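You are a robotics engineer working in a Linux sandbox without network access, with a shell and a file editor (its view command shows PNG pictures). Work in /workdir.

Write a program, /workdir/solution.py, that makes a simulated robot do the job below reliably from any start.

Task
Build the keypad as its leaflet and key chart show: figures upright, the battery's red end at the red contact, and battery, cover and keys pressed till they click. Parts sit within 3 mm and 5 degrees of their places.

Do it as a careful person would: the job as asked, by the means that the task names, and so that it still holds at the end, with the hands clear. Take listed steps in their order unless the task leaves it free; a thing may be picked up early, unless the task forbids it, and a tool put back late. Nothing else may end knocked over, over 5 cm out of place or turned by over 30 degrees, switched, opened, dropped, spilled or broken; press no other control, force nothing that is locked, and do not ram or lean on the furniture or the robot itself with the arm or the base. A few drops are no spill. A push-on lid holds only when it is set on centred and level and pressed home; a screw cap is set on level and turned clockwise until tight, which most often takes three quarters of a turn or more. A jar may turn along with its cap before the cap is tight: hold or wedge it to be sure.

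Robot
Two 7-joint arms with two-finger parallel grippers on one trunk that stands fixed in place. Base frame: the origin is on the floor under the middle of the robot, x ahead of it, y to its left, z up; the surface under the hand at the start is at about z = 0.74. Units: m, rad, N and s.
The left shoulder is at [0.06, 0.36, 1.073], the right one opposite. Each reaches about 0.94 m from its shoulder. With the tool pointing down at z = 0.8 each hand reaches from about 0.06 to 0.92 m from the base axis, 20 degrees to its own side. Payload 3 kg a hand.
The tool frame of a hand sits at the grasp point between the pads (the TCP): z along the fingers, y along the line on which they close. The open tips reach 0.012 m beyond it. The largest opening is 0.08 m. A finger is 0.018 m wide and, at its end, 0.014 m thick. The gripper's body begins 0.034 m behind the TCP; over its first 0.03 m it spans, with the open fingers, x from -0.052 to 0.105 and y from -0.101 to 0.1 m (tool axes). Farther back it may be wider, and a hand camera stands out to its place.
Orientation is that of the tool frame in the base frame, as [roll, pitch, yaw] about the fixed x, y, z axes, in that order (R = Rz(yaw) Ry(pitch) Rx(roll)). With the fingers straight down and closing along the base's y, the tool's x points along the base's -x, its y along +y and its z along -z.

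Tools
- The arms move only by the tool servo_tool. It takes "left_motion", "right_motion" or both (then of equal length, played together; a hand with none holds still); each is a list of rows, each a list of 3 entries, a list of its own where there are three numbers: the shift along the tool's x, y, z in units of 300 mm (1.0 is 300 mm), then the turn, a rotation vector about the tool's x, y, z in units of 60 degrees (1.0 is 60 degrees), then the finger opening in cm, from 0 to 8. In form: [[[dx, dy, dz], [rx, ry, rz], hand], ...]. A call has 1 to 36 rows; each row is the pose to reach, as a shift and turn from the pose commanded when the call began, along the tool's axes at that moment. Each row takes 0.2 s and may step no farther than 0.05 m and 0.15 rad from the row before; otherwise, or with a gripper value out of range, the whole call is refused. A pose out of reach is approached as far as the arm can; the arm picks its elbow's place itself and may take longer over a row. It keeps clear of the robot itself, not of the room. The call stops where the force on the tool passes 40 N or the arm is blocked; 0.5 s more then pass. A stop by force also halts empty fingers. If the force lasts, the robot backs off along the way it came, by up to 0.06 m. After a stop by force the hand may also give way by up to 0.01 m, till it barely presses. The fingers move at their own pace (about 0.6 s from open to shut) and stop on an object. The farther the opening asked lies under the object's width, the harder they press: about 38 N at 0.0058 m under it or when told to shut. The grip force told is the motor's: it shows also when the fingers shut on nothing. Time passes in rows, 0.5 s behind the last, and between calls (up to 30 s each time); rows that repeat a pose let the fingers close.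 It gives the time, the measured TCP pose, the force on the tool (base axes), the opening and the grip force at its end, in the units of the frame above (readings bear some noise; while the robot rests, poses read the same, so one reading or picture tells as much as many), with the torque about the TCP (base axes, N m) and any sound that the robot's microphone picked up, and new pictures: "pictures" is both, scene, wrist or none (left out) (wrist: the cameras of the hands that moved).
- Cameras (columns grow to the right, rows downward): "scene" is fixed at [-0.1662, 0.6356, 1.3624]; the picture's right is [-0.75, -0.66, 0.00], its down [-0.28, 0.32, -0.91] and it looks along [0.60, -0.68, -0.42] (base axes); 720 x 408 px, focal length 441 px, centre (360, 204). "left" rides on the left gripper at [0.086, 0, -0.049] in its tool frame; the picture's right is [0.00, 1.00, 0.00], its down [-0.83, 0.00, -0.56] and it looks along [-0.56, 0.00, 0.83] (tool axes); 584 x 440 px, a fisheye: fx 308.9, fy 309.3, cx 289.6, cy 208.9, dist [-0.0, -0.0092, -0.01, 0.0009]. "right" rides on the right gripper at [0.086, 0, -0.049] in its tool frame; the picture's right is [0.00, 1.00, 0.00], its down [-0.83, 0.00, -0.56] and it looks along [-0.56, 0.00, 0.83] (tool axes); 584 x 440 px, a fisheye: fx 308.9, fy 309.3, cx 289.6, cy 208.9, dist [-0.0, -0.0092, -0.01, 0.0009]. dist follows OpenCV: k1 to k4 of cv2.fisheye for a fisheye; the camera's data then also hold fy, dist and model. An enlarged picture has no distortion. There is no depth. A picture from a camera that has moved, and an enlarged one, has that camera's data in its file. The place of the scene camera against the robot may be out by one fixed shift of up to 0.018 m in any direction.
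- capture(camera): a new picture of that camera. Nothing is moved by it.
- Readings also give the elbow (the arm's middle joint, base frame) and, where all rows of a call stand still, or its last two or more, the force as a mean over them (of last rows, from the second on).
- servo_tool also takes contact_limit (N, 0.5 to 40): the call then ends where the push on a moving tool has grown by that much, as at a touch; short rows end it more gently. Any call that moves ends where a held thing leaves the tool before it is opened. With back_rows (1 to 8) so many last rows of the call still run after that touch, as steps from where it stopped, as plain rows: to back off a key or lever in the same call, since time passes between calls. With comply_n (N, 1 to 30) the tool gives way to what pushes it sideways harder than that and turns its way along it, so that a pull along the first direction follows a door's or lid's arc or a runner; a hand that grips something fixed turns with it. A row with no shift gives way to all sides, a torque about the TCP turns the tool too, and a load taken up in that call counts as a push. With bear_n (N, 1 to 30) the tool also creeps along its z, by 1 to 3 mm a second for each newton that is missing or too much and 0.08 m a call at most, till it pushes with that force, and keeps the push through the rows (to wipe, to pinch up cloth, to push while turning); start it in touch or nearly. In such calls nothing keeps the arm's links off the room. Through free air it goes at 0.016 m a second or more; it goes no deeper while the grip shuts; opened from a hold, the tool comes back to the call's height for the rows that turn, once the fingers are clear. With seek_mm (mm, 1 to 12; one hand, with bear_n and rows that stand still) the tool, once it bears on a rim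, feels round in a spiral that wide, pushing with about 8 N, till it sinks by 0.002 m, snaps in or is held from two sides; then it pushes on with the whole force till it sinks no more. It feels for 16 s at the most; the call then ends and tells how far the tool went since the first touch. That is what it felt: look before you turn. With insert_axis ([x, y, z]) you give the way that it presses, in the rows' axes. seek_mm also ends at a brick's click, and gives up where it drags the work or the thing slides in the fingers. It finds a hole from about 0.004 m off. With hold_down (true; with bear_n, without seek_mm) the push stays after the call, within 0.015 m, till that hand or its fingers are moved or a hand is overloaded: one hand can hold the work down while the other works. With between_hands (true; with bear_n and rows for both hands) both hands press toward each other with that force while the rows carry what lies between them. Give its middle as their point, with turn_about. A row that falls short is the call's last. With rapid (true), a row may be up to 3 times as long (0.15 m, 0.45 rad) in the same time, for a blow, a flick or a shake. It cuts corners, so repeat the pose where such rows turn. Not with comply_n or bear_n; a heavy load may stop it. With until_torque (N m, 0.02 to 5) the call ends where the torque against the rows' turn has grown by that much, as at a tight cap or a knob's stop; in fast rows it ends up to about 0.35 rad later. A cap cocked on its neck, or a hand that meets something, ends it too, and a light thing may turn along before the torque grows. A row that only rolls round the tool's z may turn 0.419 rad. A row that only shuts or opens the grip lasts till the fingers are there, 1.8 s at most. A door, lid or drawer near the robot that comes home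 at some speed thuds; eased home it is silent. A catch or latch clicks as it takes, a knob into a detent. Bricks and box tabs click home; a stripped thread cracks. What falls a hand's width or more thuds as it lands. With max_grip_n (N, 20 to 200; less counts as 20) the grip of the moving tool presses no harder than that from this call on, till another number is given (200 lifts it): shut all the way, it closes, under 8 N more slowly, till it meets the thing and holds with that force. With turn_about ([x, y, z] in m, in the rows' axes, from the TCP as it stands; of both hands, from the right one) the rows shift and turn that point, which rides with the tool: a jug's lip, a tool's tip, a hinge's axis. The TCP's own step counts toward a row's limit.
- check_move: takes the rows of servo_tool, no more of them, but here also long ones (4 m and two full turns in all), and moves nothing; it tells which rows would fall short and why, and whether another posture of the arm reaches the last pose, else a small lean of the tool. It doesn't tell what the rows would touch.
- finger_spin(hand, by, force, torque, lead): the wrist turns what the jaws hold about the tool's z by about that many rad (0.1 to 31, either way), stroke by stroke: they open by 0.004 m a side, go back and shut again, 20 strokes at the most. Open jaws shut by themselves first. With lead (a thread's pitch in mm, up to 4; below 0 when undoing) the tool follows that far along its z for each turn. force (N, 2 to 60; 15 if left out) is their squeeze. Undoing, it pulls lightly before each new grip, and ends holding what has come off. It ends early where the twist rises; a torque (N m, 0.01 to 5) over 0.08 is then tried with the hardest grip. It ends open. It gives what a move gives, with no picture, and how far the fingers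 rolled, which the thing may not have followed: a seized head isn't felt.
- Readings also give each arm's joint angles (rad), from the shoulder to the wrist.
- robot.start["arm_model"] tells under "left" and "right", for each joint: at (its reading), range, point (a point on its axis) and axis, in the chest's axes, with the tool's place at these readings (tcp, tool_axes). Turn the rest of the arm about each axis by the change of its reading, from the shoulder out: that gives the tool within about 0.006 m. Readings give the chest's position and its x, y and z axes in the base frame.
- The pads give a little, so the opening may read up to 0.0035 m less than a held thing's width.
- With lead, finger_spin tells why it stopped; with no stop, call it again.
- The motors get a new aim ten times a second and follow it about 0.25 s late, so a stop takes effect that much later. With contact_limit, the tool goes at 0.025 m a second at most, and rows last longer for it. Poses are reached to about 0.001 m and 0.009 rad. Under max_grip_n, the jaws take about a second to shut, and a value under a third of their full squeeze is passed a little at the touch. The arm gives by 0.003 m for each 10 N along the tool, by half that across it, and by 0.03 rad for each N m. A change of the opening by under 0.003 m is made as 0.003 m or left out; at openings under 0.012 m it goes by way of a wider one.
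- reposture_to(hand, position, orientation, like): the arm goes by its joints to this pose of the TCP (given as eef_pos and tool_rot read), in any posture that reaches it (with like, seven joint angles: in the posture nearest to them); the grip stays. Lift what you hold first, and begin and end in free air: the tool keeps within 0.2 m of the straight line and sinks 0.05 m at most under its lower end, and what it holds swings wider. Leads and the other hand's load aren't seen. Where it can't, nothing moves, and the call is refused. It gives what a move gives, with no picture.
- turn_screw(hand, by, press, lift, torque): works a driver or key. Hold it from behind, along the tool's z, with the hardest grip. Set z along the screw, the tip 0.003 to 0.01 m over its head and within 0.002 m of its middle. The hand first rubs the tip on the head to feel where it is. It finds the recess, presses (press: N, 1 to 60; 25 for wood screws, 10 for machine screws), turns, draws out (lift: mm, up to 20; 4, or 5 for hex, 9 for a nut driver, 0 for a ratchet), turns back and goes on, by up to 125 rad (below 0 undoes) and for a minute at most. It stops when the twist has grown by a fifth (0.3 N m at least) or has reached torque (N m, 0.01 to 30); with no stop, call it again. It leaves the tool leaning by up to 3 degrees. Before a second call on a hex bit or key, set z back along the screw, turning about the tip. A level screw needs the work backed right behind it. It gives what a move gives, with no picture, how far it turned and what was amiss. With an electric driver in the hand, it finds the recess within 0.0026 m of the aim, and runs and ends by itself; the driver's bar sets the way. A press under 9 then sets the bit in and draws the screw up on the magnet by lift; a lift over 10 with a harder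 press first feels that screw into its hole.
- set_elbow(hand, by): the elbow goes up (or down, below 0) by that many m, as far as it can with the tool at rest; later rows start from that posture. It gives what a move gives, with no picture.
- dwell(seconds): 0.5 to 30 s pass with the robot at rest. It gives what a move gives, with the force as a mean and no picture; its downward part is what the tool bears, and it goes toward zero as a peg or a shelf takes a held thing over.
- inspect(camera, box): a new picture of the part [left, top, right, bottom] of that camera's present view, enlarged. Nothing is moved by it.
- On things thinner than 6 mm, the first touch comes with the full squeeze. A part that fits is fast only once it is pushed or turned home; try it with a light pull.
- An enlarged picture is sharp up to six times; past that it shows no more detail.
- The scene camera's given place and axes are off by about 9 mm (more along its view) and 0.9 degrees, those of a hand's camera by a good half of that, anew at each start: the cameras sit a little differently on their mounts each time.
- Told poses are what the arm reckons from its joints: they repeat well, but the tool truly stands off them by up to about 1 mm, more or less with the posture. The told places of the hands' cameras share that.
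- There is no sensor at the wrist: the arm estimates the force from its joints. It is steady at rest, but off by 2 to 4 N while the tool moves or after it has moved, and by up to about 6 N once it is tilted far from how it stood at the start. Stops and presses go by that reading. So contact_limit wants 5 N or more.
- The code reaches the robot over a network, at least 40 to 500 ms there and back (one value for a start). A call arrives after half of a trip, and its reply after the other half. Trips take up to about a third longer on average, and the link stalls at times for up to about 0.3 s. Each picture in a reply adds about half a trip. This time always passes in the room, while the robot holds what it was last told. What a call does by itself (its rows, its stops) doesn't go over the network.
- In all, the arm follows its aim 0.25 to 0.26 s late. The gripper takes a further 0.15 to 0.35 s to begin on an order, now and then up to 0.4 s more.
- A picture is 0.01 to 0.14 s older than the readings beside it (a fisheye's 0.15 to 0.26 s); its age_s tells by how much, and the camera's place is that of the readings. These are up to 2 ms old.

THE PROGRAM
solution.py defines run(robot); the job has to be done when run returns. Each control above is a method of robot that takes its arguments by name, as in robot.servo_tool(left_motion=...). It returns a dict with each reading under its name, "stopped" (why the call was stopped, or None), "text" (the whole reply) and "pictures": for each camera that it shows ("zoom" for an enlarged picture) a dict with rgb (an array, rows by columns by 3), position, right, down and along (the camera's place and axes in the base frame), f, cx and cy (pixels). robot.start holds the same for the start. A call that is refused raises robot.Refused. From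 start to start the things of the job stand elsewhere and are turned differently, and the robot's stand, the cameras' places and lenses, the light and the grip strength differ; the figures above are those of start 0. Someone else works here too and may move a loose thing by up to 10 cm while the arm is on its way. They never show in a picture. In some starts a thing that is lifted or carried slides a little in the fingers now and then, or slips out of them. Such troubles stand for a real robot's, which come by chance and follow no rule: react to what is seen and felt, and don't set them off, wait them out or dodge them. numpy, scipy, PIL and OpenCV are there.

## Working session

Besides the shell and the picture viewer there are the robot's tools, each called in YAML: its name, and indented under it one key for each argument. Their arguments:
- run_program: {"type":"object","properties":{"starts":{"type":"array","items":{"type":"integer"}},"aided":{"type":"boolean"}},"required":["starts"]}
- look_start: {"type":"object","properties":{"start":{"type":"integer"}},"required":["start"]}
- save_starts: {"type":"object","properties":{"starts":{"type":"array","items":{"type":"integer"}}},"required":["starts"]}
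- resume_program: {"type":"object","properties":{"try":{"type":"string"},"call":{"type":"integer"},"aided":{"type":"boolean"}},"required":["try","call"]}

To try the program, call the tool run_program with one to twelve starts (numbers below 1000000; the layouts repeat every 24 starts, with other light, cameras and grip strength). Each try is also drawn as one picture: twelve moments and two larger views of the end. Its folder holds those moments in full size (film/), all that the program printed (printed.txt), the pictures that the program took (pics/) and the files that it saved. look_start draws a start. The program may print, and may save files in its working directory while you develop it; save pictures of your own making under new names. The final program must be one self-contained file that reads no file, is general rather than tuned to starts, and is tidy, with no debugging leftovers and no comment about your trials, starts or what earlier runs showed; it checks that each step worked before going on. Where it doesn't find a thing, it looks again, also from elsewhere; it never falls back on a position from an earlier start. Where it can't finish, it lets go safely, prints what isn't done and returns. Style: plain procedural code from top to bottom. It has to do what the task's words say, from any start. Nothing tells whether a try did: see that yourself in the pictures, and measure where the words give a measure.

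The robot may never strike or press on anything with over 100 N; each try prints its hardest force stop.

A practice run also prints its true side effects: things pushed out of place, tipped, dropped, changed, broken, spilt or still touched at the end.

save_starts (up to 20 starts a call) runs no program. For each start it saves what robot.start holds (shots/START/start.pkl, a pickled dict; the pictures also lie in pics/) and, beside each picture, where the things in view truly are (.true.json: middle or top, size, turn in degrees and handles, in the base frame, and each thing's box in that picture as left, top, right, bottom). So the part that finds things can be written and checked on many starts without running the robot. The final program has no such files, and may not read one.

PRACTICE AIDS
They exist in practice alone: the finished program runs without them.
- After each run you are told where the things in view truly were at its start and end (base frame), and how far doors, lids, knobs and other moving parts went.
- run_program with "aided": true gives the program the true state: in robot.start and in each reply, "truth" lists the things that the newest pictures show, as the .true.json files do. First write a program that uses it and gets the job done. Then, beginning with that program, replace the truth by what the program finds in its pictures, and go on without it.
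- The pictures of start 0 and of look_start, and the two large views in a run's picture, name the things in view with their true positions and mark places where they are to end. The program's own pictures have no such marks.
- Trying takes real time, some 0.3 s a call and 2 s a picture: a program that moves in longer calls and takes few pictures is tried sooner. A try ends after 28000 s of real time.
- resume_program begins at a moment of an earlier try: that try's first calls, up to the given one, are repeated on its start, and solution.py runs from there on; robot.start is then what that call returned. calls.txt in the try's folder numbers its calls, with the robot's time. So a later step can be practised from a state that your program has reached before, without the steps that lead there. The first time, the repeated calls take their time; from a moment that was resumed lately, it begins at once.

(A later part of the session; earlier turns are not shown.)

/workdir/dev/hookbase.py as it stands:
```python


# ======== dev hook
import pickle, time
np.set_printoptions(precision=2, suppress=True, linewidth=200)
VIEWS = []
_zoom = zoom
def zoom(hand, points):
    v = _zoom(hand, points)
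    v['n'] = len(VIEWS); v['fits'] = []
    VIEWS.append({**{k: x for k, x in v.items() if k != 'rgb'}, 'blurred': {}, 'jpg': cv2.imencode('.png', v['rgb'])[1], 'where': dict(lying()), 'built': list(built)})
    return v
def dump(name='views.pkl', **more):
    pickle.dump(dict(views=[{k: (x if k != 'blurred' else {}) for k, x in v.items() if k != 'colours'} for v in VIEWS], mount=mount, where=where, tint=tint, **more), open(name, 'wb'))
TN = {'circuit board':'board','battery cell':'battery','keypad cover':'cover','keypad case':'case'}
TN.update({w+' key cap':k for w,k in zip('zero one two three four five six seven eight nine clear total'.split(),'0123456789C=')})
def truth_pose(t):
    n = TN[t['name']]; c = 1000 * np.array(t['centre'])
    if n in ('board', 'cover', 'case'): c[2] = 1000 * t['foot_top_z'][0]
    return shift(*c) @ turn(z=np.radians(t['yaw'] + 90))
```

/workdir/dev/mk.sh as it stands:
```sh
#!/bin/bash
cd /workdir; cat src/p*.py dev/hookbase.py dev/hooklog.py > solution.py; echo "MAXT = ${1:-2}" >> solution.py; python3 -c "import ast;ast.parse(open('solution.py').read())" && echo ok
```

```bash
cd /workdir && cat src/p3*.py
```

```text
# ---------------------------------------------------------------------------------------- seeing

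# How far a fit may stray from its guess: in x, y and z, and in turn about them.
KNOWN = np.array([20, 20, 1.5, 0.02, 0.02, 0.5])
LOOSE = np.array([20, 20, 8, 0.3, 0.3, 0.5])
SEATED = np.array([0.5, 0.5, 4, 0.01, 0.01, 0.03])
IN_HAND = np.array([0.3, 0.6, 0.5, 0.02, 0.03, 0.02])     # along the tool's axes

# The share of its edges that a fit must find, and the share that ends the search for a better one.
SURE = dict(case=0.5, board=0.45, battery=0.35, cover=0.45, key=0.5)
CLEAR = dict(case=0.82, board=0.7, battery=0.7, cover=0.66, key=0.8)


def camera(view):
    return view['tool'] @ mount[view['hand']]


def pixels(view, points):
    """Where points given in the camera's frame lie in the picture."""
    return view['f'] * points[..., :2] / np.maximum(points[..., 2:], 1) + view['centre']


def sample(image, places):
    places = places.astype(np.float32)
    return cv2.remap(image, places[..., 0], places[..., 1], cv2.INTER_LINEAR, borderMode=cv2.BORDER_REPLICATE)


def zoom(hand, points):
    """An enlarged picture of these points from the hand's camera."""
    lens = link['lens'][hand]
    seen = carry(inv(tool(hand) @ mount[hand]), points)
    places = lens['f'] * np.arctan2(norm(seen[:, :2], axis=1), seen[:, 2])[:, None] * unit(seen[:, :2])
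    size = np.array(lens['rgb'].shape[1::-1]) - 1
    places = np.clip(places + (lens['cx'], lens['cy']), 0, size)
    half = np.clip(np.ptp(places, axis=0).max(), 90, size.min() - 10) / 2
    middle = np.clip((places.min(axis=0) + places.max(axis=0)) / 2, half, size - half)
    picture = call('inspect', camera=hand, box=[int(v) for v in (*middle - half, *middle + half)])['pictures']['zoom']
    return dict(hand=hand, tool=tool(hand), opening=opening(hand), rgb=picture['rgb'], f=picture['f'], blurred={},
                centre=np.array([picture['cx'], picture['cy']]) - 0.5,
                hands=[(tool(h), hand_boxes(opening(h))[:-4 if h == hand else None]) for h in HANDS])


def blurred(view, level):
    if level not in view['blurred']:
        view['blurred'][level] = cv2.GaussianBlur(np.sqrt(view['rgb'] / np.float32(255)), (0, 0), 0.8 * 2 ** level)
    return view['blurred'][level]


def solids(things):
    """Pairs of a pose and its boxes, as arrays with a row for each box."""
    return (np.concatenate([np.tile(inv(pose), (len(boxes), 1, 1)) for pose, boxes in things]),
            np.concatenate([boxes for _, boxes in things]))


def blocked(points, eye, screens):
    """For each box and point, whether the box hides the point from the eye."""
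    frames, boxes = screens
    start = points @ frames[:, :3, :3].transpose(0, 2, 1) + frames[:, None, :3, 3]
    way = (frames[:, :3, :3] @ eye + frames[:, :3, 3])[:, None] - start + 1e-9
    first, second = (boxes[:, None, ::2] - start) / way, (boxes[:, None, 1::2] - start) / way
    enter, leave = np.minimum(first, second).max(axis=2), np.maximum(first, second).min(axis=2)
    return (leave > np.maximum(enter, 0)) & (enter < 1)


def screens_for(view, points, names):
    """The boxes of the hands and of the other parts that stand between the camera and these points."""
    others = [(pose, SHAPES[kind(name)]['cores'] + (name in KEYS) * np.array([-1, 1] * 3))
              for name, pose in lying().items() if name not in names]
    frames, boxes = solids(view['hands'] + others)
    matter = blocked(points, camera(view)[:3, 3], (frames, boxes)).any(axis=1)
    return frames[matter], boxes[matter]


def trace(view, form, pose, reach, screens=None):
    """Seeks the shape's visible edges in the picture, up to reach from where this pose puts them.

    Gives the edge points, for each the normal of the plane through the camera in which it was found, and its weight.
    """
    lens = camera(view)
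    edges, eye = form['edges'], carry(inv(pose), lens[:3, 3])
    toward = unit(eye - edges[:, :3])
    a, b = (toward * edges[:, 6:9]).sum(axis=1), (toward * edges[:, 9:12]).sum(axis=1)
    shows = (a * b < 0) | (np.minimum(a, b) > 0.15) & (edges[:, 13] > 0)
    edges, a, b = edges[shows], a[shows, None], b[shows, None]
    outward = np.where(a * b < 0, abs(b) * edges[:, 6:9] + abs(a) * edges[:, 9:12], edges[:, 6:9] + edges[:, 9:12])
    points = edges[:, :3] + edges[:, 12:13] * unit(outward)
    relative = inv(lens) @ pose
    seen = carry(relative, points)
    places = pixels(view, seen)
    shows = (seen[:, 2] > 20) & (places.min(axis=1) > 4) & (places < np.array(view['rgb'].shape[1::-1]) - 5).all(axis=1)
    shows &= ~blocked(points, eye, (np.eye(4)[None], form['cores'])).any(axis=0)
    if screens is not None:
        shows &= ~blocked(carry(pose, points), lens[:3, 3], screens).any(axis=0)
    if not shows.any():
        return np.zeros((0, 3)), np.zeros((0, 3)), np.zeros(0)
    points, seen, places = points[shows], seen[shows], places[shows]
    along = unit(pixels(view, seen + 0.1 * edges[shows, 3:6] @ relative[:3, :3].T) - places)
    across = along[:, ::-1] * (1, -1)
    pitch = max(0.4, reach * view['f'] / np.median(seen[:, 2]) / 8)
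    steps = np.arange(-10, 11)
    line = places[:, None] + pitch * steps[:, None] * across[:, None]
    image = blurred(view, int(np.clip(np.log2(pitch) + 0.5, 0, 3)))
    profile = sum(sample(image, line + k * max(1.5, pitch) * along[:, None]) for k in (-1, 0, 1)) / 3
    slope = norm(profile[:, 2:] - profile[:, :-2], axis=2) / min(1, pitch)
    peaks = slope[:, 1:-1] * (slope[:, 1:-1] >= np.maximum(slope[:, :-2], slope[:, 2:]))
    best = (peaks * np.exp(-(steps[2:-2] / 8) ** 2)).argmax(axis=1)
    before, top, after = (slope[np.arange(len(best)), best + k] for k in range(3))
    fine = np.clip(0.5 * (before - after) / np.minimum(before - 2 * top + after, -1e-9), -0.5, 0.5)
    found = places + (pitch * (steps[best + 2] + fine))[:, None] * across
    planes = unit(np.c_[across, -((found - view['centre']) * across).sum(axis=1) / view['f']])
    return points, planes, np.clip(peaks[np.arange(len(best)), best] / 0.045 - 0.15, 0, 1)


def pulls(view, pose, traced):
    """How far each traced point is off, and how that changes with a step of the part and of the camera."""
    points, planes, weights = traced
    lens = camera(view)
    seen, normals = carry(inv(lens) @ pose, points), planes @ lens[:3, :3].T
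    by_part = np.c_[normals, np.cross(points @ pose[:3, :3].T, normals)]
    return (seen * planes).sum(axis=1), weights, by_part, -np.c_[planes, np.cross(seen, planes)]


def correction(errors, weights, slopes, scale, stiffness, strayed):
    """One robust least-squares step, held back toward the first guess."""
    weighted = slopes.T * weights / (1 + (errors / scale) ** 2) / (2 * scale) ** 2
    return -np.linalg.solve(weighted @ slopes + stiffness, weighted @ errors + stiffness @ strayed)


def fit(views, form, guess, pose, reaches, stiffness, screens):
    """Draws the pose onto the edges in the views. Gives it with the share of its edges that were found there."""
    grain = max(0.22, 0.6 * min(norm(camera(view)[:3, 3] - guess[:3, 3]) / view['f'] for view in views))
    for reach in reaches:
        traced = [trace(view, form, pose, reach * grain, screen) for view, screen in zip(views, screens)]
        for share in (0.5, 0.25, 0.2):
            rows = [pulls(view, pose, edges) for view, edges in zip(views, traced)]
            errors, weights, slopes, _ = (np.concatenate(column) for column in zip(*rows))
            step = correction(errors, weights, slopes, share * reach * grain, stiffness, offset(guess, pose))
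            pose, errors = nudged(pose, step), errors + slopes @ step
    return pose, (weights * np.exp(-(errors / (grain * max(1, reach / 4))) ** 2)).sum() / max(len(errors), 20)


def best_fit(views, form, guesses, slack, names, axes=np.eye(4), reach=20):
    """The best pose of a shape from several guesses. The slack is given along the axes; names are the parts it stands for."""
    frame = np.kron(np.eye(2), axes[:3, :3])
    stiffness = frame @ np.diag(slack ** -2.0) @ frame.T
    around = carry(guesses[0], np.vstack([form['skin'][::3], 1.5 * form['skin'][::3]]))
    screens = [screens_for(view, around, names) for view in views]
    rough = [(*fit(views, form, guess, guess, (reach, reach * 0.6, min(reach, 7)), stiffness, screens), guess) for guess in guesses]
    rough.sort(key=lambda result: -result[1])
    fine = [fit(views, form, guess, pose, (5, 4, 3, 3), stiffness, screens) for pose, _, guess in rough[:4]]
    return max(fine, key=lambda result: result[1])


def scattered(pose, spread, yaws=(0,), rings=1):
    """Guesses around a pose, the pose itself first."""
    steps = spread * np.array(sorted(range(-rings, rings + 1), key=abs))
    return [nudged(pose, np.array([x, y, 0, 0, 0, yaw])) for yaw, x, y in product(yaws, steps, steps)]


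def with_riders(name):
    """The shape of a part together with the small parts that are home on it, and the names of them all."""
    riders = [rider for rider in built if rider not in BIG and SEATS[rider][0] == name]
    form = dict(SHAPES[kind(name)])
    for rider in riders:
        place, other = SEATS[rider][1][:3, 3], SHAPES[kind(rider)]
        form['edges'] = np.vstack([form['edges'], other['edges'][::2] + np.r_[place, np.zeros(11)]])
        form['cores'] = np.vstack([form['cores'], other['cores'] + np.repeat(place, 2)])
    return form, [name] + riders


def outline(name, margin=6):
    return carry(lying()[name], corners(SHAPES[kind(name)]['bounds'], margin))


def measure(view, name, slack, guesses=None):
    """Fits a lying part anew, seeking more widely if it is not clearly at the guesses. Tells whether it was there."""
    (form, names), fits = with_riders(name), []
    for starts, reach in ((guesses or [where[name]], 7), (guesses or scattered(where[name], 3), 18)):
        if not fits or fits[0][1] < CLEAR[kind(name)]:
            fits.append(best_fit([view], form, starts, slack, names, reach=reach))
    pose, score = max(fits, key=lambda result: result[1])
    if score > SURE[kind(name)]:
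        note_pose(name, pose)
    return score > SURE[kind(name)]


def viewpoints(hands, target, distance, yaw, lean, names):
    """Hands and poses from which their cameras see the target (a point or many), the nearest to what is asked first."""
    things = [(pose, SHAPES[kind(name)]['cores']) for name, pose in lying().items() if name not in names]
    screens = solids(things + [(tool(hand), hand_boxes(opening(hand))) for hand in held] + [bench['mat']])
    points, options = target if target.ndim > 1 else target + corners((-9, 9, -9, 9, 2, 8)), []
    target = np.atleast_2d(target).mean(axis=0)
    for hand in hands:
        wanted = yaw_of(hand, tool(hand))[0] if yaw is None else yaw
        change = 0.4 * (tool(hand)[0, 3] < tool(OTHER[hand])[0, 3])
        for swing, tip, back in product(np.arange(-12, 12) * PI / 12, (0, 0.2, -0.2, 0.4, -0.4), (1, 1.2, 1.45)):
            facing = turn(z=wanted + swing) @ turn(y=-lean - tip) @ DOWN
            pose = shift(*target - carry(facing @ mount[hand], back * distance * unit(np.array([0, -0.15, 1])))) @ facing
            cost = abs(swing) * (0.3 if yaw is None else 1) + 1.5 * (abs(tip) + back) + 2 * strain(hand, pose) + change
            if cost < np.inf and names:
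                cost += 4 * blocked(points, (pose @ mount[hand])[:3, 3], screens).any(axis=0).mean()
            options.append((cost, hand, pose))
    return [(hand, pose) for cost, hand, pose in sorted(options, key=lambda option: option[0]) if cost < np.inf]


def look_from(hands, target, distance, yaw=None, lean=0, names=()):
    """Takes one of the hands to a viewpoint onto the named parts, with the other out of the way. Tells which hand."""
    heights = np.maximum(relief(20, lying()), bench['level'] + TALLEST)
    for hand, pose in viewpoints(hands, target, distance, yaw, lean, names):
        if headroom(pose, hand_skin(80), heights) > 10 and not (OTHER[hand] in held and crowding(hand, [pose])):
            if OTHER[hand] not in held:
                park(OTHER[hand])
            travel(hand, pose, 50)
            return hand
    raise Trouble('no place to look from')


def calibrate(hand, name):
    """Finds how the hand's camera really sits, from views all round a part and from the fingers in them."""
    form, first, views, traced = SHAPES[name], mount[hand], [], []
    fingers = corners((-9, 9, -45, 45, -5, 12))
    for yaw, lean, width in ((0, 0.2, 80), (0.8, -0.3, 30), (0, -0.35, 55), (-0.9, 0.15, 80), (-2, -0.1, 20)):
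        jaws[hand] = width
        look_from([hand], where[name][:3, 3], 215, SIDE[hand] * yaw, lean)
        view = zoom(hand, np.vstack([outline(name, 0), carry(tool(hand), fingers)]))
        guesses = scattered(where[name], 5, (0,) if views else (0, PI), 2)
        pose, score = best_fit([view], form, guesses, LOOSE * (1, 1, 1, 0.1, 0.1, 1), [name], reach=16)
        if score < SURE[name]:
            raise Trouble(f'the {name} is not where it was seen')
        where[name] = where[name] if views else pose
        views.append(view)
        traced.append(trace(view, form, pose, 1, screens_for(view, carry(pose, form['skin']), [name])))
        for scale in (8, 4, 2, 1, 0.5, 0.3):
            adjust_mount(hand, name, first, views, traced, [], scale)
    for reach in (2.5, 1.5, 1, 0.8):
        tips = [trace(view, finger_shape(view['opening']), view['tool'], reach) for view in views]
        for _ in range(3):
            misfit = adjust_mount(hand, name, first, views, traced, tips, reach / 3)
    if misfit > 0.5:
        mount[hand] = first
        raise Trouble(f'the views of the {name} do not agree')
    link['calibrated'].append(hand)


def adjust_mount(hand, name, first, views, traced, tips, scale):
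    """One joint step for the camera's mount and the part's pose. Gives the misfit of the worst view."""
    rows = [pulls(view, where[name], edges) for view, edges in zip(views, traced)]
    for view, edges in zip(views, tips):
        errors, weights, by_part, by_camera = pulls(view, view['tool'], edges)
        rows.append((errors, 4 * weights, 0 * by_part, by_camera))
    errors, weights, by_part, by_camera = (np.concatenate(column) for column in zip(*rows))
    strayed = np.r_[np.zeros(6), offset(np.eye(4), inv(first) @ mount[hand])]
    stiffness = np.diag(np.array([50, 50, 50, 1, 1, 1, 2, 2, 2, 0.01, 0.01, 0.01]) ** -2.0)
    step = correction(errors, weights, np.c_[by_part, by_camera], scale, stiffness, strayed)
    where[name] = nudged(where[name], step[:6])
    mount[hand] = mount[hand] @ nudged(np.eye(4), step[6:])
    return max(np.median(abs(row[0])) for row in rows[:len(views)])
```

```bash
cd /workdir && cat src/p4*.py
```

```text
# ---------------------------------------------------------------------------- finding the parts

# Colours relative to the mat's: log green, log red over green, log blue over green.
COLOURS = dict(mat=(-0.1, 0, 0), board=(-0.15, -0.57, -0.35), slate=(-0.5, 0.23, 0.19), cream=(0.45, 0.3, 0),
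               white=(0.45, 0.29, 0.095), pink=(0, 0.68, 0.16), mint=(0.4, -0.13, -0.06), red=(-0.55, 1.25, 0),
               tan=(0.1, 0.8, -0.55), blue=(-0.1, -0.35, 0.7))
CELL = 2
GRID = np.dstack(np.meshgrid(MAP[0] + np.arange(0, MAP[2], CELL), MAP[1] + np.arange(0, MAP[3], CELL), indexing='ij'))


def tones(view):
    logs = np.log(cv2.GaussianBlur(view['rgb'].astype(np.float32), (0, 0), 1) + 2)
    return np.dstack([logs[..., 1], logs[..., 0] - logs[..., 1], logs[..., 2] - logs[..., 1]])


def coloured(view, *colours):
    """The pixels that are of one of these colours."""
    if 'colours' not in view:
        relative = (tones(view) - tint[view['hand']]).astype(np.float32)
        view['colours'] = np.argmin([norm((relative - tone) * (0.2, 1, 1), axis=2) for tone in COLOURS.values()], axis=0)
    return np.isin(view['colours'], [list(COLOURS).index(colour) for colour in colours])


def covered(view, things):
    """The pixels that these things take up."""
    mask, blend = np.zeros(view['rgb'].shape[:2], np.uint8), np.linspace(0, 0.5, 6)[:, None, None, None]
    for pose, boxes in things:
        for box in boxes:
            ends = carry(inv(camera(view)) @ pose, corners(box))
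            points = (ends * blend + ends[:, None] * (1 - blend)).reshape(-1, 3)
            if points[:, 2].max() > 10:
                cv2.fillConvexPoly(mask, cv2.convexHull(np.int32(pixels(view, points[points[:, 2] > 10]))), 1)
    return cv2.dilate(mask, disc(3)) > 0


def flatten(view, image, z):
    """An image of the view laid out on the plan at this height; zero where the view does not reach."""
    lens = np.float32(inv(camera(view)) @ shift(z=z))
    places = np.float32(pixels(view, np.float32(GRID) @ lens[:3, :2].T + lens[:3, 3]))
    return cv2.remap(np.float32(image), places, None, cv2.INTER_LINEAR)


def share(views, masks, z):
    """For each cell of the plan, the share of the views onto it in which it lies in the mask."""
    hits = sum(flatten(view, mask & view['open'], z) for view, mask in zip(views, masks))
    return hits / np.maximum(sum(flatten(view, view['open'], z) for view in views), 2)


def leave_out(views, names):
    """Marks in each view what neither the hands nor these parts take up."""
    for view in views:
        view['open'] = ~covered(view, view['hands'] + [(where[name], SHAPES[kind(name)]['boxes']) for name in names])


def survey(swing):
    """Wide views of the bench from both hands."""
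    views = []
    for hand in HANDS:
        jaws[hand], target = 80, np.array([740, 200 * SIDE[hand], bench['level']])
        for yaw in (1.3, 0, -1.5, -2.8):
            look_from([hand], target, 420, (yaw + swing) * SIDE[hand])
            views.append(zoom(hand, carry(shift(*target), corners((-400, 400, -400, 400, 0, 0)))))
        if hand not in tint:
            learn_camera(hand, views[-4:])
    return views


def learn_camera(hand, views):
    """A first measure of the camera's mount, from the fingers, and the mat's colour as this camera shows it."""
    guesses = [shift(*step) for step in product((0, -5, 5, -10, 10, -15, 15), repeat=3)]
    still = [dict(view, tool=np.eye(4), hands=[(shift(z=-500), np.zeros((1, 6)))]) for view in views]
    pose, _ = best_fit(still, finger_shape(views[0]['opening']), guesses, np.repeat([20, 0.002], 3), list(where))
    mount[hand] = inv(pose) @ mount[hand]
    middle = (abs(GRID - (720, 0)) < (150, 250)).all(axis=2)
    samples = np.vstack([flatten(view, tones(view), bench['level'])[middle] for view in views])
    samples = samples[samples[:, 0] > 2]
    tone = np.median(samples[samples[:, 1] < np.median(samples[:, 1])], axis=0)
    for _ in range(3):
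        tone = np.median(samples[norm((samples - tone)[:, 1:], axis=1) < 0.08], axis=0)
    tint[hand] = tone


def rough_pose(views, name):
    """Where a big part is, as the best rectangle of its colours; of the case only the walls count. Its ends may be mixed up."""
    colours, rests, face = dict(case=(['cream', 'white'], [0], 22), board=(['board'], [6], 2), cover=(['slate'], [0, 30], 9))[name]
    if name == 'cover' and name in built:
        colours, rests = ['slate', 'cream', 'white', 'pink', 'mint'], [30]
    around, best = 2 * CELL * np.dstack(np.mgrid[-30:31, -30:31]), (-np.inf, None)
    in_view = np.uint8((abs(GRID[::2, ::2] - (720, 0)) < (230, 500)).all(axis=2))
    for rest in rests:
        plan = share(views, [coloured(view, *colours) for view in views], bench['level'] + rest + face)
        plan = cv2.resize(plan, None, fx=0.5, fy=0.5, interpolation=cv2.INTER_AREA)
        for yaw in np.arange(-18, 18) * PI / 36:
            outside = (abs(around @ turn(z=yaw)[:2, :2]) - SHAPES[name]['bounds'][1:4:2]).max(axis=2)
            inner, rim = (outside < 0) & (outside > (-10 if name == 'case' else -99)), (outside > 4) & (outside < 20)
            _, score, _, (j, i) = cv2.minMaxLoc(cv2.filter2D(plan, -1, inner / inner.sum() - rim / rim.sum()), in_view)
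            if score > best[0]:
                best = score, shift(*GRID[2 * i, 2 * j] + 1, bench['level'] + rest) @ turn(z=yaw)
    return best[1]


def map_bench(views):
    """Outlines the mat, and gives heights to all that is not a known part: the leaning cards behind, the heaps beside."""
    level = bench['level']
    leave_out(views, where)
    labels, _ = ndimage.label(share(views, [coloured(view, 'mat') for view in views], level) > 0.6)
    sizes = np.bincount(labels.ravel())
    middle, size, angle = cv2.minAreaRect(np.float32(GRID[(labels > 0) & (sizes[labels] > 1000)]))
    pose = shift(*middle, level) @ turn(z=np.radians(angle))
    bench['mat'] = pose, np.array([[-size[0] / 2, size[0] / 2, -size[1] / 2, size[1] / 2, -1, 0]])
    on_mat = (abs((GRID - middle) @ pose[:2, :2]) < np.array(size) / 2).all(axis=2)
    x, outside = GRID[..., 0], CELL * ndimage.distance_transform_edt(~on_mat)
    front, behind = x < x[on_mat].min(), x > x[on_mat].max() - 10
    other = np.where(on_mat, share(views, [~coloured(view, 'mat') for view in views], level + 1) - 0.1,
                     share(views, [~coloured(view, 'cream', 'mat') for view in views], level - 2)) * ~front
    wide = cv2.morphologyEx(np.uint8((other > 0.45) | behind), cv2.MORPH_OPEN, disc(32 / CELL))
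    foot = np.percentile(x[wide.argmax(axis=0), 0][on_mat.any(axis=0)], 30)
    beside = (cv2.dilate(np.maximum.accumulate(wide), disc(25 / CELL)) > 0) & (outside > 9)
    depth = CELL * ndimage.distance_transform_edt(beside)
    heights = np.select([beside, ndimage.binary_opening(other > 0.7, np.ones((2, 2)))],
                        [np.clip(35 + 0.8 * depth, 42, 110), 4], -level)
    heights = np.where(x > foot - 4, np.maximum(heights, np.minimum(10 + 1.8 * (x - foot), 300)), heights)
    bench['clutter'] = np.kron(level + heights, np.ones((CELL, CELL))).astype(np.float32)
    bench['zone'] = (heights < 10) & (outside < 120) & ~front


def blots(views, masks, z, zone, least):
    """The places in a zone of the plan where the masks show key-sized blots at this height, the clearest first."""
    plan = share(views, masks, z)
    plan = cv2.GaussianBlur(plan, (0, 0), 5 / CELL) - cv2.GaussianBlur(plan, (0, 0), 14 / CELL)
    tops = (plan > least) & (plan == cv2.dilate(plan, disc(8 / CELL))) & zone
    return [np.r_[place, z] for place in GRID[tops][np.argsort(-plan[tops])]]


def find_spots(views):
    """Where keys may lie, by their colours on the mat and by their shading beside it, and where the battery's red end may."""
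    leave_out(views, [name for name in where if name in built or name in BIG])
    pose, box = bench['mat']
    masks, red = [], [coloured(view, 'red') for view in views]
    for view in views:
        shade, light = np.uint8(40 * tones(view)[..., 0]), coloured(view, 'cream', 'white')
        beside = (cv2.erode(np.uint8(light), disc(3)) > 0) & ~covered(view, [(pose, box + (-2, 2, -2, 2, -9, 0))])
        marked = np.uint8(beside & (cv2.absdiff(shade, cv2.medianBlur(shade, 31)) > 3))
        masks.append(coloured(view, 'pink', 'mint') | light & covered(view, [(pose, box + (8, -8, 8, -8, 0, 0))])
                     | (cv2.morphologyEx(marked, cv2.MORPH_CLOSE, disc(5)) > 0))
    keys = blots(views, masks, bench['level'] + 7.4, bench['zone'], 0.12)
    reds = blots(views, red, bench['level'] + 7, bench['zone'], 0.1)
    keypad = (abs((GRID - where['case'][:2, 3]) @ where['case'][:2, :2]) < (86, 52)).all(axis=2)
    leave_out(views, [name for name in built if name in KEYS])
    if 'cover' in built:
        for colours, least in ((('cream', 'pink', 'mint'), 0.3), (('cream', 'white', 'pink', 'mint'), 0.45)):
            keys[:0] = blots(views, [coloured(view, *colours) for view in views], where['cover'][2, 3] + 22, keypad, least)
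    elif 'board' in built:
        reds += blots(views, red, where['board'][2, 3] + 10, keypad, 0.1)
    return keys, reds


def read_figure(views, pose):
    """The figure on a key, the key's pose by it, and how well it matches."""
    x, y = 0.65 * np.mgrid[11.5:-12:-1, 11.5:-12:-1]
    best = (0, None, pose)
    for view, flip in product(views, [np.eye(4), turn(x=PI), turn(y=PI), turn(z=PI)]):
        if unit(carry(inv(pose @ flip), camera(view)[:3, 3]))[2] < 0.3:
            continue
        places = pixels(view, carry(inv(camera(view)) @ pose @ flip, np.dstack([x, y, 7.37 + 0 * x])))
        face = sample(blurred(view, 1), places).mean(axis=2)
        ink = cv2.GaussianBlur(cv2.morphologyEx(face, cv2.MORPH_BLACKHAT, disc(3)), (0, 0), 0.6)
        for name, dots in FIGURES.items():
            figure = np.unpackbits(np.frombuffer(bytes.fromhex(dots), np.uint8)).reshape(24, 16)
            figure = cv2.GaussianBlur(np.pad(np.float32(figure), ((0, 0), (4, 4))), (0, 0), 0.7)
            match = unit(ink.ravel() - ink.mean()) @ unit(figure.ravel() - figure.mean())
            best = max(best, (match, name, pose @ flip), key=lambda option: option[0])
    return best[1:] if best[0] > 0.78 else (None, pose)


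def close_view(spot, size, yaw, hands=HANDS):
    hand = look_from(hands, spot, 165, yaw, names=['?'])
    return zoom(hand, carry(shift(*spot), corners((-size, size, -size, size, 0, 0))))


def examine_key(spot):
    """Measures and reads a key near a spot: in one view if it stands upright on the mat, else from all round."""
    form, yaws = SHAPES['key'], np.arange(8) * PI / 8
    views = [close_view(spot, 28, None)]
    pose, _ = best_fit(views, form, scattered(shift(*spot), 4, yaws), KNOWN, ['?'])
    pose, score = best_fit(views, form, [pose], LOOSE, ['?'], reach=7)
    name, pose = read_figure(views, pose)
    if name and score > 0.7 and pose[2, 2] > 0.995 and abs(pose[2, 3] - 7.4 - bench['level']) < 2:
        return name, pose
    sides = [np.eye(4), turn(x=PI / 2), turn(y=PI / 2)]
    guesses = [guess for side in sides for guess in scattered(shift(*spot) @ side, 6, yaws, 2)]
    pose, score = best_fit(views, form, guesses, LOOSE, ['?'])
    if score < 0.4:
        return None, None
    eye, yaw = camera(views[0])[:3, 3], yaw_of(views[0]['hand'], views[0]['tool'])[0]
    places = [eye + (pose[:3, 3] - eye) * (z - eye[2]) / (pose[2, 3] - eye[2]) for z in spot[2] + np.array([-7, -2, 3, 9])]
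    attitudes = [turn(z=yaw) @ side for side in sides for yaw in yaws]
    attitudes += [turn(*vector) for vector in Rotation.random(120, random_state=0).as_rotvec()]
    for swing in (2.1, -2.1, 1, -1, 3.1):
        views.append(close_view(pose[:3, 3], 28, yaw + swing, [views[0]['hand']]))
        if len(views) > 2:
            guesses = [shift(*place) @ attitude for place in places for attitude in attitudes] if len(views) < 4 else [pose]
            pose, score = best_fit(views, form, guesses, LOOSE, ['?'])
            name, pose = read_figure(views, pose)
            if name or score < 0.4:
                break
    if not name and pose[2, 2] > 0:
        pose = pose @ turn(x=PI)
    return (name, pose) if score > SURE['key'] else (None, None)


def levelled(pose):
    """The battery's pose, rolled so that its x is level."""
    across = unit(np.cross(pose[:3, 1], (0, 0, 1)))
    return np.vstack([np.c_[across, pose[:3, 1], np.cross(across, pose[:3, 1]), pose[:3, 3]], (0, 0, 0, 1)])


def red_end_shows(views, pose):
    """Whether the battery is red at the end where this pose has it red, and not at the other."""
    ends = np.array([list(product((-4, -2, 0, 2, 4), (13 * end, 16 * end, 19 * end), (5,))) for end in (-1, 1)])
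    red = sum(sample(np.float32(coloured(view, 'red')), pixels(view, carry(inv(camera(view)) @ pose, ends))).mean(axis=1)
              for view in views)
    return red[0] - red[1] > 0.3


def examine_battery(spot):
    """Measures the battery from two sides of its red end."""
    views = [close_view(spot, 55, None)]
    views.append(close_view(spot, 55, yaw_of(views[0]['hand'], views[0]['tool'])[0] + 1.4, [views[0]['hand']]))
    guesses = [shift(*spot) @ turn(z=yaw) @ shift(z=z) @ turn(x=tilt) @ shift(y=16)
               for yaw in np.arange(32) * PI / 16 for z, tilt in ((0, 0), (-8, 0), (-8, 0.2), (3, -0.2))]
    pose, score = best_fit(views, SHAPES['battery'], guesses, LOOSE, ['battery'])
    return levelled(pose) if score > SURE['battery'] and red_end_shows(views, pose) else None


def locate_big(name):
    """Measures a big part from close by, whichever way round it lies; from two sides if it does not lie flat."""
    hand = look_from(HANDS, where[name][:3, 3], 240, 0, names=list(where))
    views = [zoom(hand, outline(name, 15))]
    yaws = (0,) if name == 'case' and bench['rests'] else (0, PI)     # only the empty case tells its ends apart
    if measure(views[0], name, KNOWN if name == 'case' else LOOSE, scattered(where[name], 5, yaws, 2)):
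        return
    if name != 'case' and name not in clicked:
        look_from([hand], where[name][:3, 3], 260, -1.6 * SIDE[hand], names=list(where))
        views.append(zoom(hand, outline(name, 25)))
        tilts = [(0, 0), (0, 0.2), (0, -0.2), (0.25, 0), (-0.25, 0)]
        guesses = [guess for z, tilt in product((0, 10, 20, 30, 38), tilts) for guess in
                   scattered(nudged(where[name], np.r_[0, 0, bench['level'] + z - where[name][2, 3], 0, 0, 0]) @ turn(*tilt), 9, (0, PI))]
        where[name], score = best_fit(views, SHAPES[name], guesses, LOOSE, [name], reach=28)
        if score > SURE[name]:
            return
    raise Trouble(f'the {name} is not to be seen')


def find_big_parts(views):
    """Finds and measures the cover and, unless it lies over them, the case and the board."""
    names = []
    leave_out(views, [])
    for name in ('cover', 'case', 'board'):
        pose = rough_pose(views, name)
        if name in where and pose[:3, 0] @ where[name][:3, 0] < 0:
            pose = pose @ turn(z=PI)
        if name not in where or not near(where[name], pose, 13, 0.15):
            note_pose(name, pose)
        names.append(name)
        if 'board' in built and norm(where['cover'][:2, 3] - where['case'][:2, 3]) < 70:
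            break
    map_bench(views)
    for hand in HANDS:
        if hand not in link['calibrated']:
            calibrate(hand, max(('board', 'cover'), key=lambda name: SIDE[hand] * where[name][1, 3]))
    for name in names:
        if name == 'case':
            bench['level'] = bench['level'] if bench['rests'] else where['cover'][2, 3]
            note_pose(name, fallen(name, where[name])[0])
        locate_big(name)
    bench['rests'] = bench['rests'] or [(where['board'], np.array([(-75, 75, -44, 44, -1, 0)]))]
    if 'board' in names and not on_seat('board', 3):
        del built[1:]


def take_stock(doubtful):
    """Looks over the whole bench and brings all poses up to date; the doubtful part is measured anew in any case."""
    link['surveys'] += 1
    views = survey(0.35 * ((link['surveys'] % 3) - 1))
    find_big_parts(views)
    map_bench(views)
    keys, reds = find_spots(views)
    last_places = [pose[:2, 3] for pose in where.values()]
    for name in [name for name in where if name not in built and name not in BIG]:
        mark, spots = carry(where[name], (0, -16 * (name == 'battery'), 0)), reds if name == 'battery' else keys
        if name == doubtful or not any(norm(spot[:2] - mark[:2]) < 6 for spot in spots):
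            del where[name]
    for spot in reds[:6]:
        if 'battery' not in where and (pose := examine_battery(spot)) is not None:
            where['battery'] = pose
    for spot in sorted(keys[:30], key=lambda spot: all(norm(spot[:2] - place) > 12 for place in last_places)):
        known = [pose[:2, 3] for name, pose in where.items() if kind(name) == 'key']
        if len(known) < len(KEYS) and all(norm(spot[:2] - place[:2]) > 14 for place in known + reds[:1]):
            name, pose = examine_key(spot)
            if pose is not None and all(norm(pose[:2, 3] - place) > 10 for place in known):
                where[name if name and name not in built else f'unread key at {spot}'] = pose
    bench['level'] = np.median([bottom(name, pose) for name, pose in where.items() if name not in built[1:]])
    map_bench(views)
```

```bash
cd /workdir && cat src/p5*.py src/p6*.py
```

```text
# -------------------------------------------------------------------------------- choosing a grip
# A hold tells the hand, the tool's pose in the part's frame as it comes (approach) and once the pads have turned
# the part square to them (grip), the width gripped, the opening to come with, and its cost.

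LET_GO = dict(board=1, battery=0, cover=1.5, key=6.8)       # how high over its seat a part may be let go

# The grips to try: the steepest line to close along, the tool's leans, its skews against the part's faces, how far in
# the tips reach, and the clearances: between pad and part, beside the hand and under it, with their cost.
PLAIN = dict(slope=0.42, leans=np.arange(-6, 7) * 0.147, skews=(0,), reaches=(8,),
             clearances=((5, 4, 1.8, 0), (3.5, 2.5, 1.8, 0.6), (2.2, 1, 1.8, 1.5)))
AWKWARD = dict(slope=0.6, leans=np.arange(-30, 31) * 0.03, skews=np.arange(-5, 6) * 0.15, reaches=(8, 2.5),
               clearances=((4, 3, 1.8, 0), (2.5, 1, 1.2, 1), (2.5, 1, -0.7, 2.5)))


def facing(closing, lean):
    """The tool turned to close along this direction, pointing down but for a lean about it."""
    down = unit(closing[2] * closing - (0, 0, 1))
    pose = np.eye(4)
    pose[:3, :3] = np.c_[np.cross(closing, down), closing, down]
    return pose @ turn(y=lean)


def tip_at(point, attitude):
    """The tool in this attitude with the lowest edge of its fingertips on the point."""
    edge = np.array([-8 * np.clip(20 * attitude[2, 0], -1, 1), 0, TIP])
    return shift(*point - attitude[:3, :3] @ edge) @ attitude


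def grips(name, search):
    """Ways to grip a lying part: a cost, the depth of grip, the width gripped, the tool's pose, and the grip."""
    pose, form = where[name], SHAPES[kind(name)]
    for (box, axes, depths, cost), skew in product(form['handles'], search['skews']):
        points, surface = carry(pose, corners(box)), carry(pose, form['skin'])
        middle, half = points.mean(axis=0), np.ptp(corners(box), axis=0)[abs(pose[2, :3]).argmax()] / 2
        squared = shift(*middle) @ turn(z=skew) @ shift(*-middle) @ pose
        for way in (sign * squared[:3, 'xyz'.index(axis)] for axis in axes for sign in (1, -1)):
            if abs(way[2]) > search['slope'] or skew and np.ptp(points @ way) > 35:
                continue
            between = surface[abs((surface - middle) @ np.cross(way, (0, 0, 1))) < 15] if skew else points
            for lean in search['leans']:
                attitude = facing(way, lean)
                for (rank, depth), reach in product(enumerate(depths), search['reaches']):
                    tip = middle + reach * attitude[:3, 2] * (1, 1, 0) + (0, 0, half - depth + 9 * abs(attitude[2, 0]))
                    goal = shift(*tip - way * ((tip - middle) @ way) - TIP * attitude[:3, 2]) @ attitude
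                    extra = abs(lean) + 2 * abs(way[2]) + 0.15 * rank + abs(skew) + (8 - reach) * (0.1 + abs(skew))
                    yield cost + extra, depth, np.ptp(between @ way), goal, inv(squared) @ goal


def holds(name, price=lambda hand, grip, depth: 3 - depth / 4, search=PLAIN):
    """The holds that a hand can take without touching anything, cheapest first, with the price of what follows added."""
    options, chance = [], np.random.default_rng(link['troubles'])
    whims = {hand: min(link['troubles'], 3) * 0.4 * chance.normal(size=(3, 3)) for hand in HANDS}
    for (cost, depth, width, pose, grip), hand in product(grips(name, search), HANDS):
        cost += strain(hand, pose)
        if cost < np.inf:
            cost += price(hand, grip, depth) + 0.2 * (tool(hand)[0, 3] < tool(OTHER[hand])[0, 3])
            options.append((cost + (whims[hand] * pose[:3, :3]).sum(), hand, pose, grip, width))
    reliefs = {margin: relief(margin, where, low=bottom(name, where[name])) for _, margin, _, _ in search['clearances']}
    tries = sorted(product(options, search['clearances']), key=lambda pair: pair[0][0] + pair[1][3])
    for (cost, hand, pose, grip, width), (gap, margin, room, extra) in tries:
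        if cost < np.inf and width + 2 * gap < 80 and headroom(pose, hand_skin(width + 2 * gap), reliefs[margin]) > room:
            yield dict(hand=hand, approach=inv(where[name]) @ pose, grip=grip, width=width, opening=width + 2 * gap,
                       cost=cost + extra)


def room_at_seat(name, grip, width, heights):
    """How much lower than it must the hand could still go when it lets the part go onto its seat."""
    points = np.vstack([hand_skin(width), hand_skin(width + 5)])
    return headroom(shift(z=LET_GO[kind(name)]) @ seat(name) @ grip, points, heights)


def all_but(name):
    return {other: pose for other, pose in where.items() if other != name}


def plan_direct(name):
    """A hold with which a hand can take the part straight to its seat and leave a view of it, or None."""
    def price(hand, grip, depth):
        pose = seat(name) @ grip
        eye = (pose @ mount[hand])[2, 3] - pose[2, 3]
        if depth < 4 or (pose[1, 2] * SIDE[hand] > 0.2 if name in BIG else eye < 5):
            return np.inf
        return strain(hand, pose) + (0 if name in BIG else max(0, 40 - eye) / 25)

    if kind(name) == 'key' and where[name][2, 2] < 0.98:
        return None
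    heights = relief(2, all_but(name))
    return next((hold for hold in holds(name, price) if room_at_seat(name, hold['grip'], hold['width'], heights) > 0.9), None)


def at_its_turn(name, question):
    """The answer to a question about a part, supposing the parts before it were home."""
    now = dict(where)
    for earlier in PARTS[:PARTS.index(name)]:
        where[earlier] = seat(earlier)
    answer = question(name)
    where.clear()
    where.update(now)
    return answer


def free_places(name):
    """Places on the mat with room for the part, best where both hands reach and the fingers have room too."""
    ground = relief(0, all_but(name), low=0)[::CELL, ::CELL]
    room = CELL * ndimage.distance_transform_edt(abs(ground - bench['level']) < 2)[::8, ::8]
    spare, places = room - SHAPES[kind(name)]['bounds'][1:4:2].min(), GRID[::8, ::8]
    cost = norm(places - (650, 0), axis=2) / 150 - np.minimum(spare, 50) / 15
    return places[spare > 10][np.argsort(cost[spare > 10])[:60]]


def plan_aside(name, options):
    """Of these holds, one to put the part down with, as upright as may be, and the tool's pose for that; or None."""
    turns = []
    for hold, lean in product(options, np.arange(-18, 19) * 0.05):
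        part = facing(np.array([0, 1.0, 0]), lean) @ inv(hold['grip'])
        rest, angle = fallen(name, part)
        part = shift(*-part[:2, 3], bench['level'] + 1 - bottom(name, part)) @ part
        if angle < (0.6 if kind(name) == 'key' else 0.2):
            if carry(part @ hold['grip'], hand_skin(hold['opening']))[:, 2].min() > bench['level'] + 2:
                turns.append((hold['cost'] + 6 * (1 - rest[2, 2]) + 3 * angle, hold, part))
    heights, places, before, checks = relief(5, all_but(name)), free_places(name), where.get(name), 0
    for _, hold, part in sorted(turns, key=lambda option: option[0])[:60]:
        for place, yaw in product(places, sorted(np.arange(-6, 6) * PI / 6, key=abs)):
            goal = shift(*place) @ turn(z=yaw) @ part
            pose = goal @ hold['grip']
            if (strain(hold['hand'], pose) < 0.5 and headroom(goal, SHAPES[kind(name)]['skin'], heights) > 0
                    and headroom(pose, hand_skin(hold['opening']), heights) > 1.8):
                if before is None or name not in PARTS or fallen(name, goal)[0][2, 2] < 0.9 or checks > 25:
                    return hold, pose
                where[name], checks = fallen(name, goal)[0], checks + 1
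                direct, where[name] = at_its_turn(name, plan_direct), before
                if direct:
                    return hold, pose
    return None


def plan_press(name, point):
    """A hand and a pose with its shut fingertips on this point of a part."""
    options, heights = [], relief(2, where)
    for hand, yaw, lean in product(HANDS, np.arange(4) * PI / 2, PLAIN['leans']):
        pose = tip_at(carry(where[name], point), facing((seat(name) @ turn(z=yaw))[:3, 1], lean))
        swing = abs(yaw_of(hand, pose)[0] - yaw_of(hand, tool(hand))[0])
        cost = 3 * abs(lean) + strain(hand, pose) + 0.1 * swing + 0.5 * (tool(hand)[0, 3] < tool(OTHER[hand])[0, 3])
        if cost < np.inf and headroom(pose, hand_skin(0), heights) > -3:
            options.append((cost, hand, pose))
    if not options:
        raise Trouble(f'no hand can press on {name}')
    return min(options, key=lambda option: option[0])[1:]


# ------------------------------------------------------------------------------ handling the parts

AIM_FROM = dict(board=14, battery=14, cover=10, key=13)      # how high over its seat a part is lined up
PRESS_ON = dict(battery=[(0, 0, 7)], cover=[(-7, 0, 20), (24, 0, 20), (-38, 0, 20)], key=[(0, 0, 7.4)])


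def look_again(hand, name):
    """Measures a lying part from where the hand is, and makes sure that it is that part, that way round."""
    view = zoom(hand, outline(name, 9))
    if not measure(view, name, KNOWN):
        raise Trouble(f'{name} is not where it was')
    if name == 'battery':
        where[name] = levelled(where[name])
        if not red_end_shows([view], where[name]):
            raise Trouble('the battery does not lie as it did')
    if name in KEYS:
        figure, where[name] = read_figure([view], where[name])
        if figure not in (name, None):
            del where[name]
            raise Trouble(f'{figure} lies where {name} was')


def pick(name, hold):
    """Takes the part up. Tells False, with nothing touched, if it lies otherwise than the hold was planned for."""
    hand, planned = hold['hand'], where[name]
    jaws[hand] = hold['opening']
    park(OTHER[hand])
    travel(hand, hover(hand, planned @ hold['approach']))
    look_again(hand, name)
    if not near(planned, where[name], 3, 0.1):
        return False
    goal = where[name] @ hold['approach']
    settle(hand, hover(hand, goal))
    if feel(hand, goal, step=8):
        settle(hand, goal)
    if not near(tool(hand), goal, 2.5, 0.03):
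        raise Trouble(f'the fingers met something on their way to {name}')
    set_jaws(hand, 0)
    if not 9 < opening(hand) < hold['width'] + 4:
        set_jaws(hand, hold['opening'])
        raise Trouble(f'the fingers did not shut on {name}')
    held[hand] = name, hold['grip'] @ inv(goal) @ tool(hand)
    del where[name]
    lift(hand)
    return True


def let_go(hand, width):
    name = held[hand][0]
    where[name] = lying()[name]
    del held[hand]
    set_jaws(hand, width)
    lift(hand)


def put_down(hand, goal, width):
    """Sets the hand's load on the mat and measures it there."""
    name = held[hand][0]
    travel(hand, hover(hand, goal))
    feel(hand, goal, step=8)
    let_go(hand, width)
    where[name] = fallen(name, where[name])[0]
    if kind(name) == 'key':
        figure, pose = examine_key(where.pop(name)[:3, 3])
        if pose is None:
            raise Trouble(f'{name} is not where it was put down')
        where[figure or name] = pose


def set_aside(name):
    """Moves a part to where it is easier to take, turning it toward upright; or, if it is hemmed in, a neighbour."""
    apart = {other: norm(where[other][:2, 3] - where[name][:2, 3]) for other in where if other not in built}
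    for other, search in product(sorted(apart, key=apart.get)[:4], (PLAIN, AWKWARD)):
        if apart[other] > 130 or other in BIG and search is AWKWARD:
            continue
        plan = plan_aside(other, list(islice(holds(other, search=search), 150)))
        if plan:
            hold, goal = plan
            if pick(other, hold):
                put_down(hold['hand'], goal, hold['opening'])
            return
    raise Trouble(f'no way to grip {name}')


def bring_out(name):
    """Moves a key that the finished keypad would shut in. Tells True if there was no need."""
    if name not in where or at_its_turn(name, lambda key: next(holds(key), None)):
        return True
    set_aside(name)
    return False


def watch(eye, hand, taken):
    """Measures the hand's load, which may have slid from the grip taken, and what it is to sit on, in one picture.

    Gives how far sideways the load is from its seat.
    """
    name, grip = held[hand]
    base, form = SEATS[name][0], dict(SHAPES[kind(name)], edges=MARKS[kind(name)])
    around = outline(base) if name in BIG else carry(seat(name), corners((-45, 45, -45, 45, -8, 0)))
    view, unmoved = zoom(eye, np.vstack([outline(name), around])), tool(hand) @ inv(taken)
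    slack, play = (IN_HAND, 1.5) if eye == hand else (8 * IN_HAND, 4)
    pose, score = best_fit([view], form, [unmoved], slack, [name], tool(hand), 12)
    if score < SURE[kind(name)] + 0.05 or not near(pose, unmoved, play, 0.08):
        slides = product((0, -3, 3, -6, 6), (0, -3, 3, 6), (0, -0.2, 0.2, -0.4, 0.4))
        guesses = [tool(hand) @ shift(x, 0, z + 8) @ turn(y=y) @ shift(z=-8) @ inv(grip) for x, z, y in slides]
        pose, score = best_fit([view], form, [pose] + guesses, np.maximum(slack, 2 * IN_HAND), [name], tool(hand), 12)
    if score < SURE[kind(name)]:
        raise Trouble(f'{name} is not to be seen in the hand')
    held[hand] = name, inv(levelled(pose) if name == 'battery' else pose) @ tool(hand)
    if not measure(view, base, KNOWN):
        raise Trouble(f'the {base} is not where it was')
    points = corners(form['bounds']) * (1, 1, 0)
    return norm((carry(lying()[name], points) - carry(seat(name), points))[:, :2], axis=1).max()


def line_up(eye, hand, taken, width):
    """Brings the hand's load just over its seat."""
    name = held[hand][0]
    for _ in range(6):
        error = watch(eye, hand, taken)
        goal = shift(z=AIM_FROM[kind(name)]) @ seat(name) @ held[hand][1]
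        if strain(hand, goal) == np.inf or room_at_seat(name, held[hand][1], width, relief(1, where)) < -2.5:
            raise Trouble(f'{name} has slid too far in the fingers')
        if error < (1 if name in BIG else 0.6) and abs(goal - tool(hand))[2, 3] < 3:
            return
        if tool(hand)[2, 3] > goal[2, 3] + 3:
            settle(hand, at_height(goal, tool(hand)[2, 3]))
            if not feel(hand, goal):
                raise Trouble(f'{name} met something over its seat')
        settle(hand, goal)
    if error > 2:
        raise Trouble(f'{name} cannot be lined up')


def place(hand, width):
    """Lowers the hand's load onto its seat and lets go. If it catches, it is tried from another view or a little aside."""
    name, taken = held[hand]
    travel(hand, hover(hand, seat(name) @ taken))
    eye = OTHER[hand] if name in BIG else hand
    for yaw, aside in ((1, 0), (1.9, 0), (0.3, 1), (1.4, -1)):
        if name in BIG:
            jaws[eye] = 80
            look_from([eye], carry(lying()[name], MARKS[name][::7, :3]), 280, yaw * SIDE[hand], names=list(lying()))
        line_up(eye, hand, taken, width)
        room = room_at_seat(name, held[hand][1], width, relief(1, where))
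        lowest = -6 if name == 'battery' else max(0.5, LET_GO[kind(name)] - max(0, room - 0.9))
        settle(hand, tool(hand) @ shift(x=aside))
        goal = shift(z=lowest) @ seat(name) @ held[hand][1] @ shift(x=aside)
        feel(hand, goal, 18 if name == 'battery' else 9, step=2)
        if name in clicked or lying()[name][2, 3] - seat(name)[2, 3] < LET_GO[kind(name)] + 1.3:
            return let_go(hand, width + 5)
        lift(hand)
    raise Trouble(f'{name} does not go onto its seat')


def look_at_seat(name, hand):
    """Measures a part that was let go over its seat, and what it sits on. A small part that has clicked is home."""
    base, where[name] = SEATS[name][0], seat(name)
    if name in BIG:
        hand = look_from([hand], seat(name)[:3, 3], 240, 0, names=list(where))
        view, slack, tilts = zoom(hand, outline(base)), LOOSE, np.vstack([np.zeros(3), np.eye(3), -np.eye(3)]) / 10
    elif name not in clicked:
        view, slack, tilts = zoom(hand, carry(seat(name), corners((-40, 40, -40, 40, -8, 15)))), SEATED, np.zeros((1, 3))
    else:
        return
    found = name == 'cover' or measure(view, base, KNOWN)
    found = found and measure(view, name, slack, [shift(z=z) @ seat(name) @ turn(*tilt) for z in (0, 2, 5, 8) for tilt in tilts])
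    if not found or name not in BIG and not on_seat(name, 9):
        del where[name]
        raise Trouble(f'{name} is not to be seen on its seat')


def press(name, point, force):
    """Presses on a part with shut fingers."""
    hand, pose = plan_press(name, point)
    jaws[hand] = 0
    park(OTHER[hand])
    travel(hand, hover(hand, pose))
    feel(hand, shift(z=-force - 5) @ pose, force, step=3)
    lift(hand)
    look_at_seat(name, hand)


def work_on(name):
    """Takes one step toward getting a part home, and tells whether it is."""
    for earlier in PARTS[:min(3, PARTS.index(name))]:
        if earlier not in built:
            work_on(earlier)
            return False
    link['fitting'] = name
    if name not in clicked and name not in where:
        unread = [other for other in where if other not in PARTS + BIG]
        if not unread or name not in KEYS:
            raise Trouble(f'{name} has not been found')
        set_aside(unread[0])
        return False
    if name not in clicked and not on_seat(name, LET_GO[kind(name)] + 2.2):
        hold = plan_direct(name)
        if hold is None:
            set_aside(name)
        if hold is None or not pick(name, hold):
            return False
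        place(hold['hand'], hold['width'])
        look_at_seat(name, hold['hand'])
    for force, point in zip((28 if name == 'cover' else 20, 32, 36), 3 * PRESS_ON.get(kind(name), [])):
        if name not in clicked and on_seat(name, 9):
            press(name, point, force)
    if name in clicked or on_seat(name, 2.2 if name == 'board' else 0.8):
        where[name] = where[name] if name in BIG and name in where else seat(name)
        built.append(name)
    return name in built


def free_hands():
    """Takes the empty hands out of the way and puts down what the others hold."""
    call('dwell', seconds=1)
    for hand in HANDS[::(-1) ** link['troubles']]:
        if hand in held and opening(hand) < 9:
            del held[hand]
        if hand not in held:
            park(hand)
    for hand, (name, grip) in list(held.items()):
        plan = plan_aside(name, [dict(hand=hand, grip=grip, opening=opening(hand) + 8, cost=0)])
        put_down(hand, plan[1] if plan else shift(z=-150) @ tool(hand), opening(hand) + 8)
        park(hand)


def begin(robot):
    start = robot.start
    link.update(robot=robot, readings=start, lens=start['pictures'], chest=1000 * np.array(start['chest position']),
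                fitting=None, surveys=0, calibrated=[], unsure=True)
    for hand in HANDS:
        picture = start['pictures'][hand]
        lens = shift(*1000 * np.array(picture['position']))
        lens[:3, :3] = Rotation.from_matrix(np.c_[picture['right'], picture['down'], picture['along']]).as_matrix()
        mount[hand], jaws[hand] = inv(tool(hand)) @ lens, 80
    bench.update(level=745, mat=(shift(z=745), np.zeros((1, 6))), rests=[], clutter=np.zeros(MAP[2:], np.float32))
    built.append('case')


def persist(rounds, step, name):
    """Repeats a step until it tells that it is done. After any trouble the bench is looked over anew."""
    link['troubles'] = 0
    for _ in range(rounds):
        try:
            if link['unsure']:
                free_hands()
                take_stock(name)
                link['unsure'] = False
            if step(name):
                return True
        except Trouble as trouble:
            print(f'Looking again: {trouble}.')
            link.update(unsure=True, troubles=link['troubles'] + 1)
    return False


def run(robot):
    begin(robot)
    for name in PARTS:
        for key in KEYS if name == 'cover' else ():
            persist(6, bring_out, key)
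        if not persist(14, work_on, name) and name not in KEYS:
            break
    for _ in range(4):
        try:
            free_hands()
            break
        except Trouble as trouble:
            print(f'While clearing the hands: {trouble}.')
            link['troubles'] += 1
    missing = [name for name in PARTS if name not in built]
    print('Not fitted: ' + ', '.join(missing) if missing else 'The keypad is built.')
```

```bash
cd /workdir && dev/mk.sh 6
```

```text
ok
```

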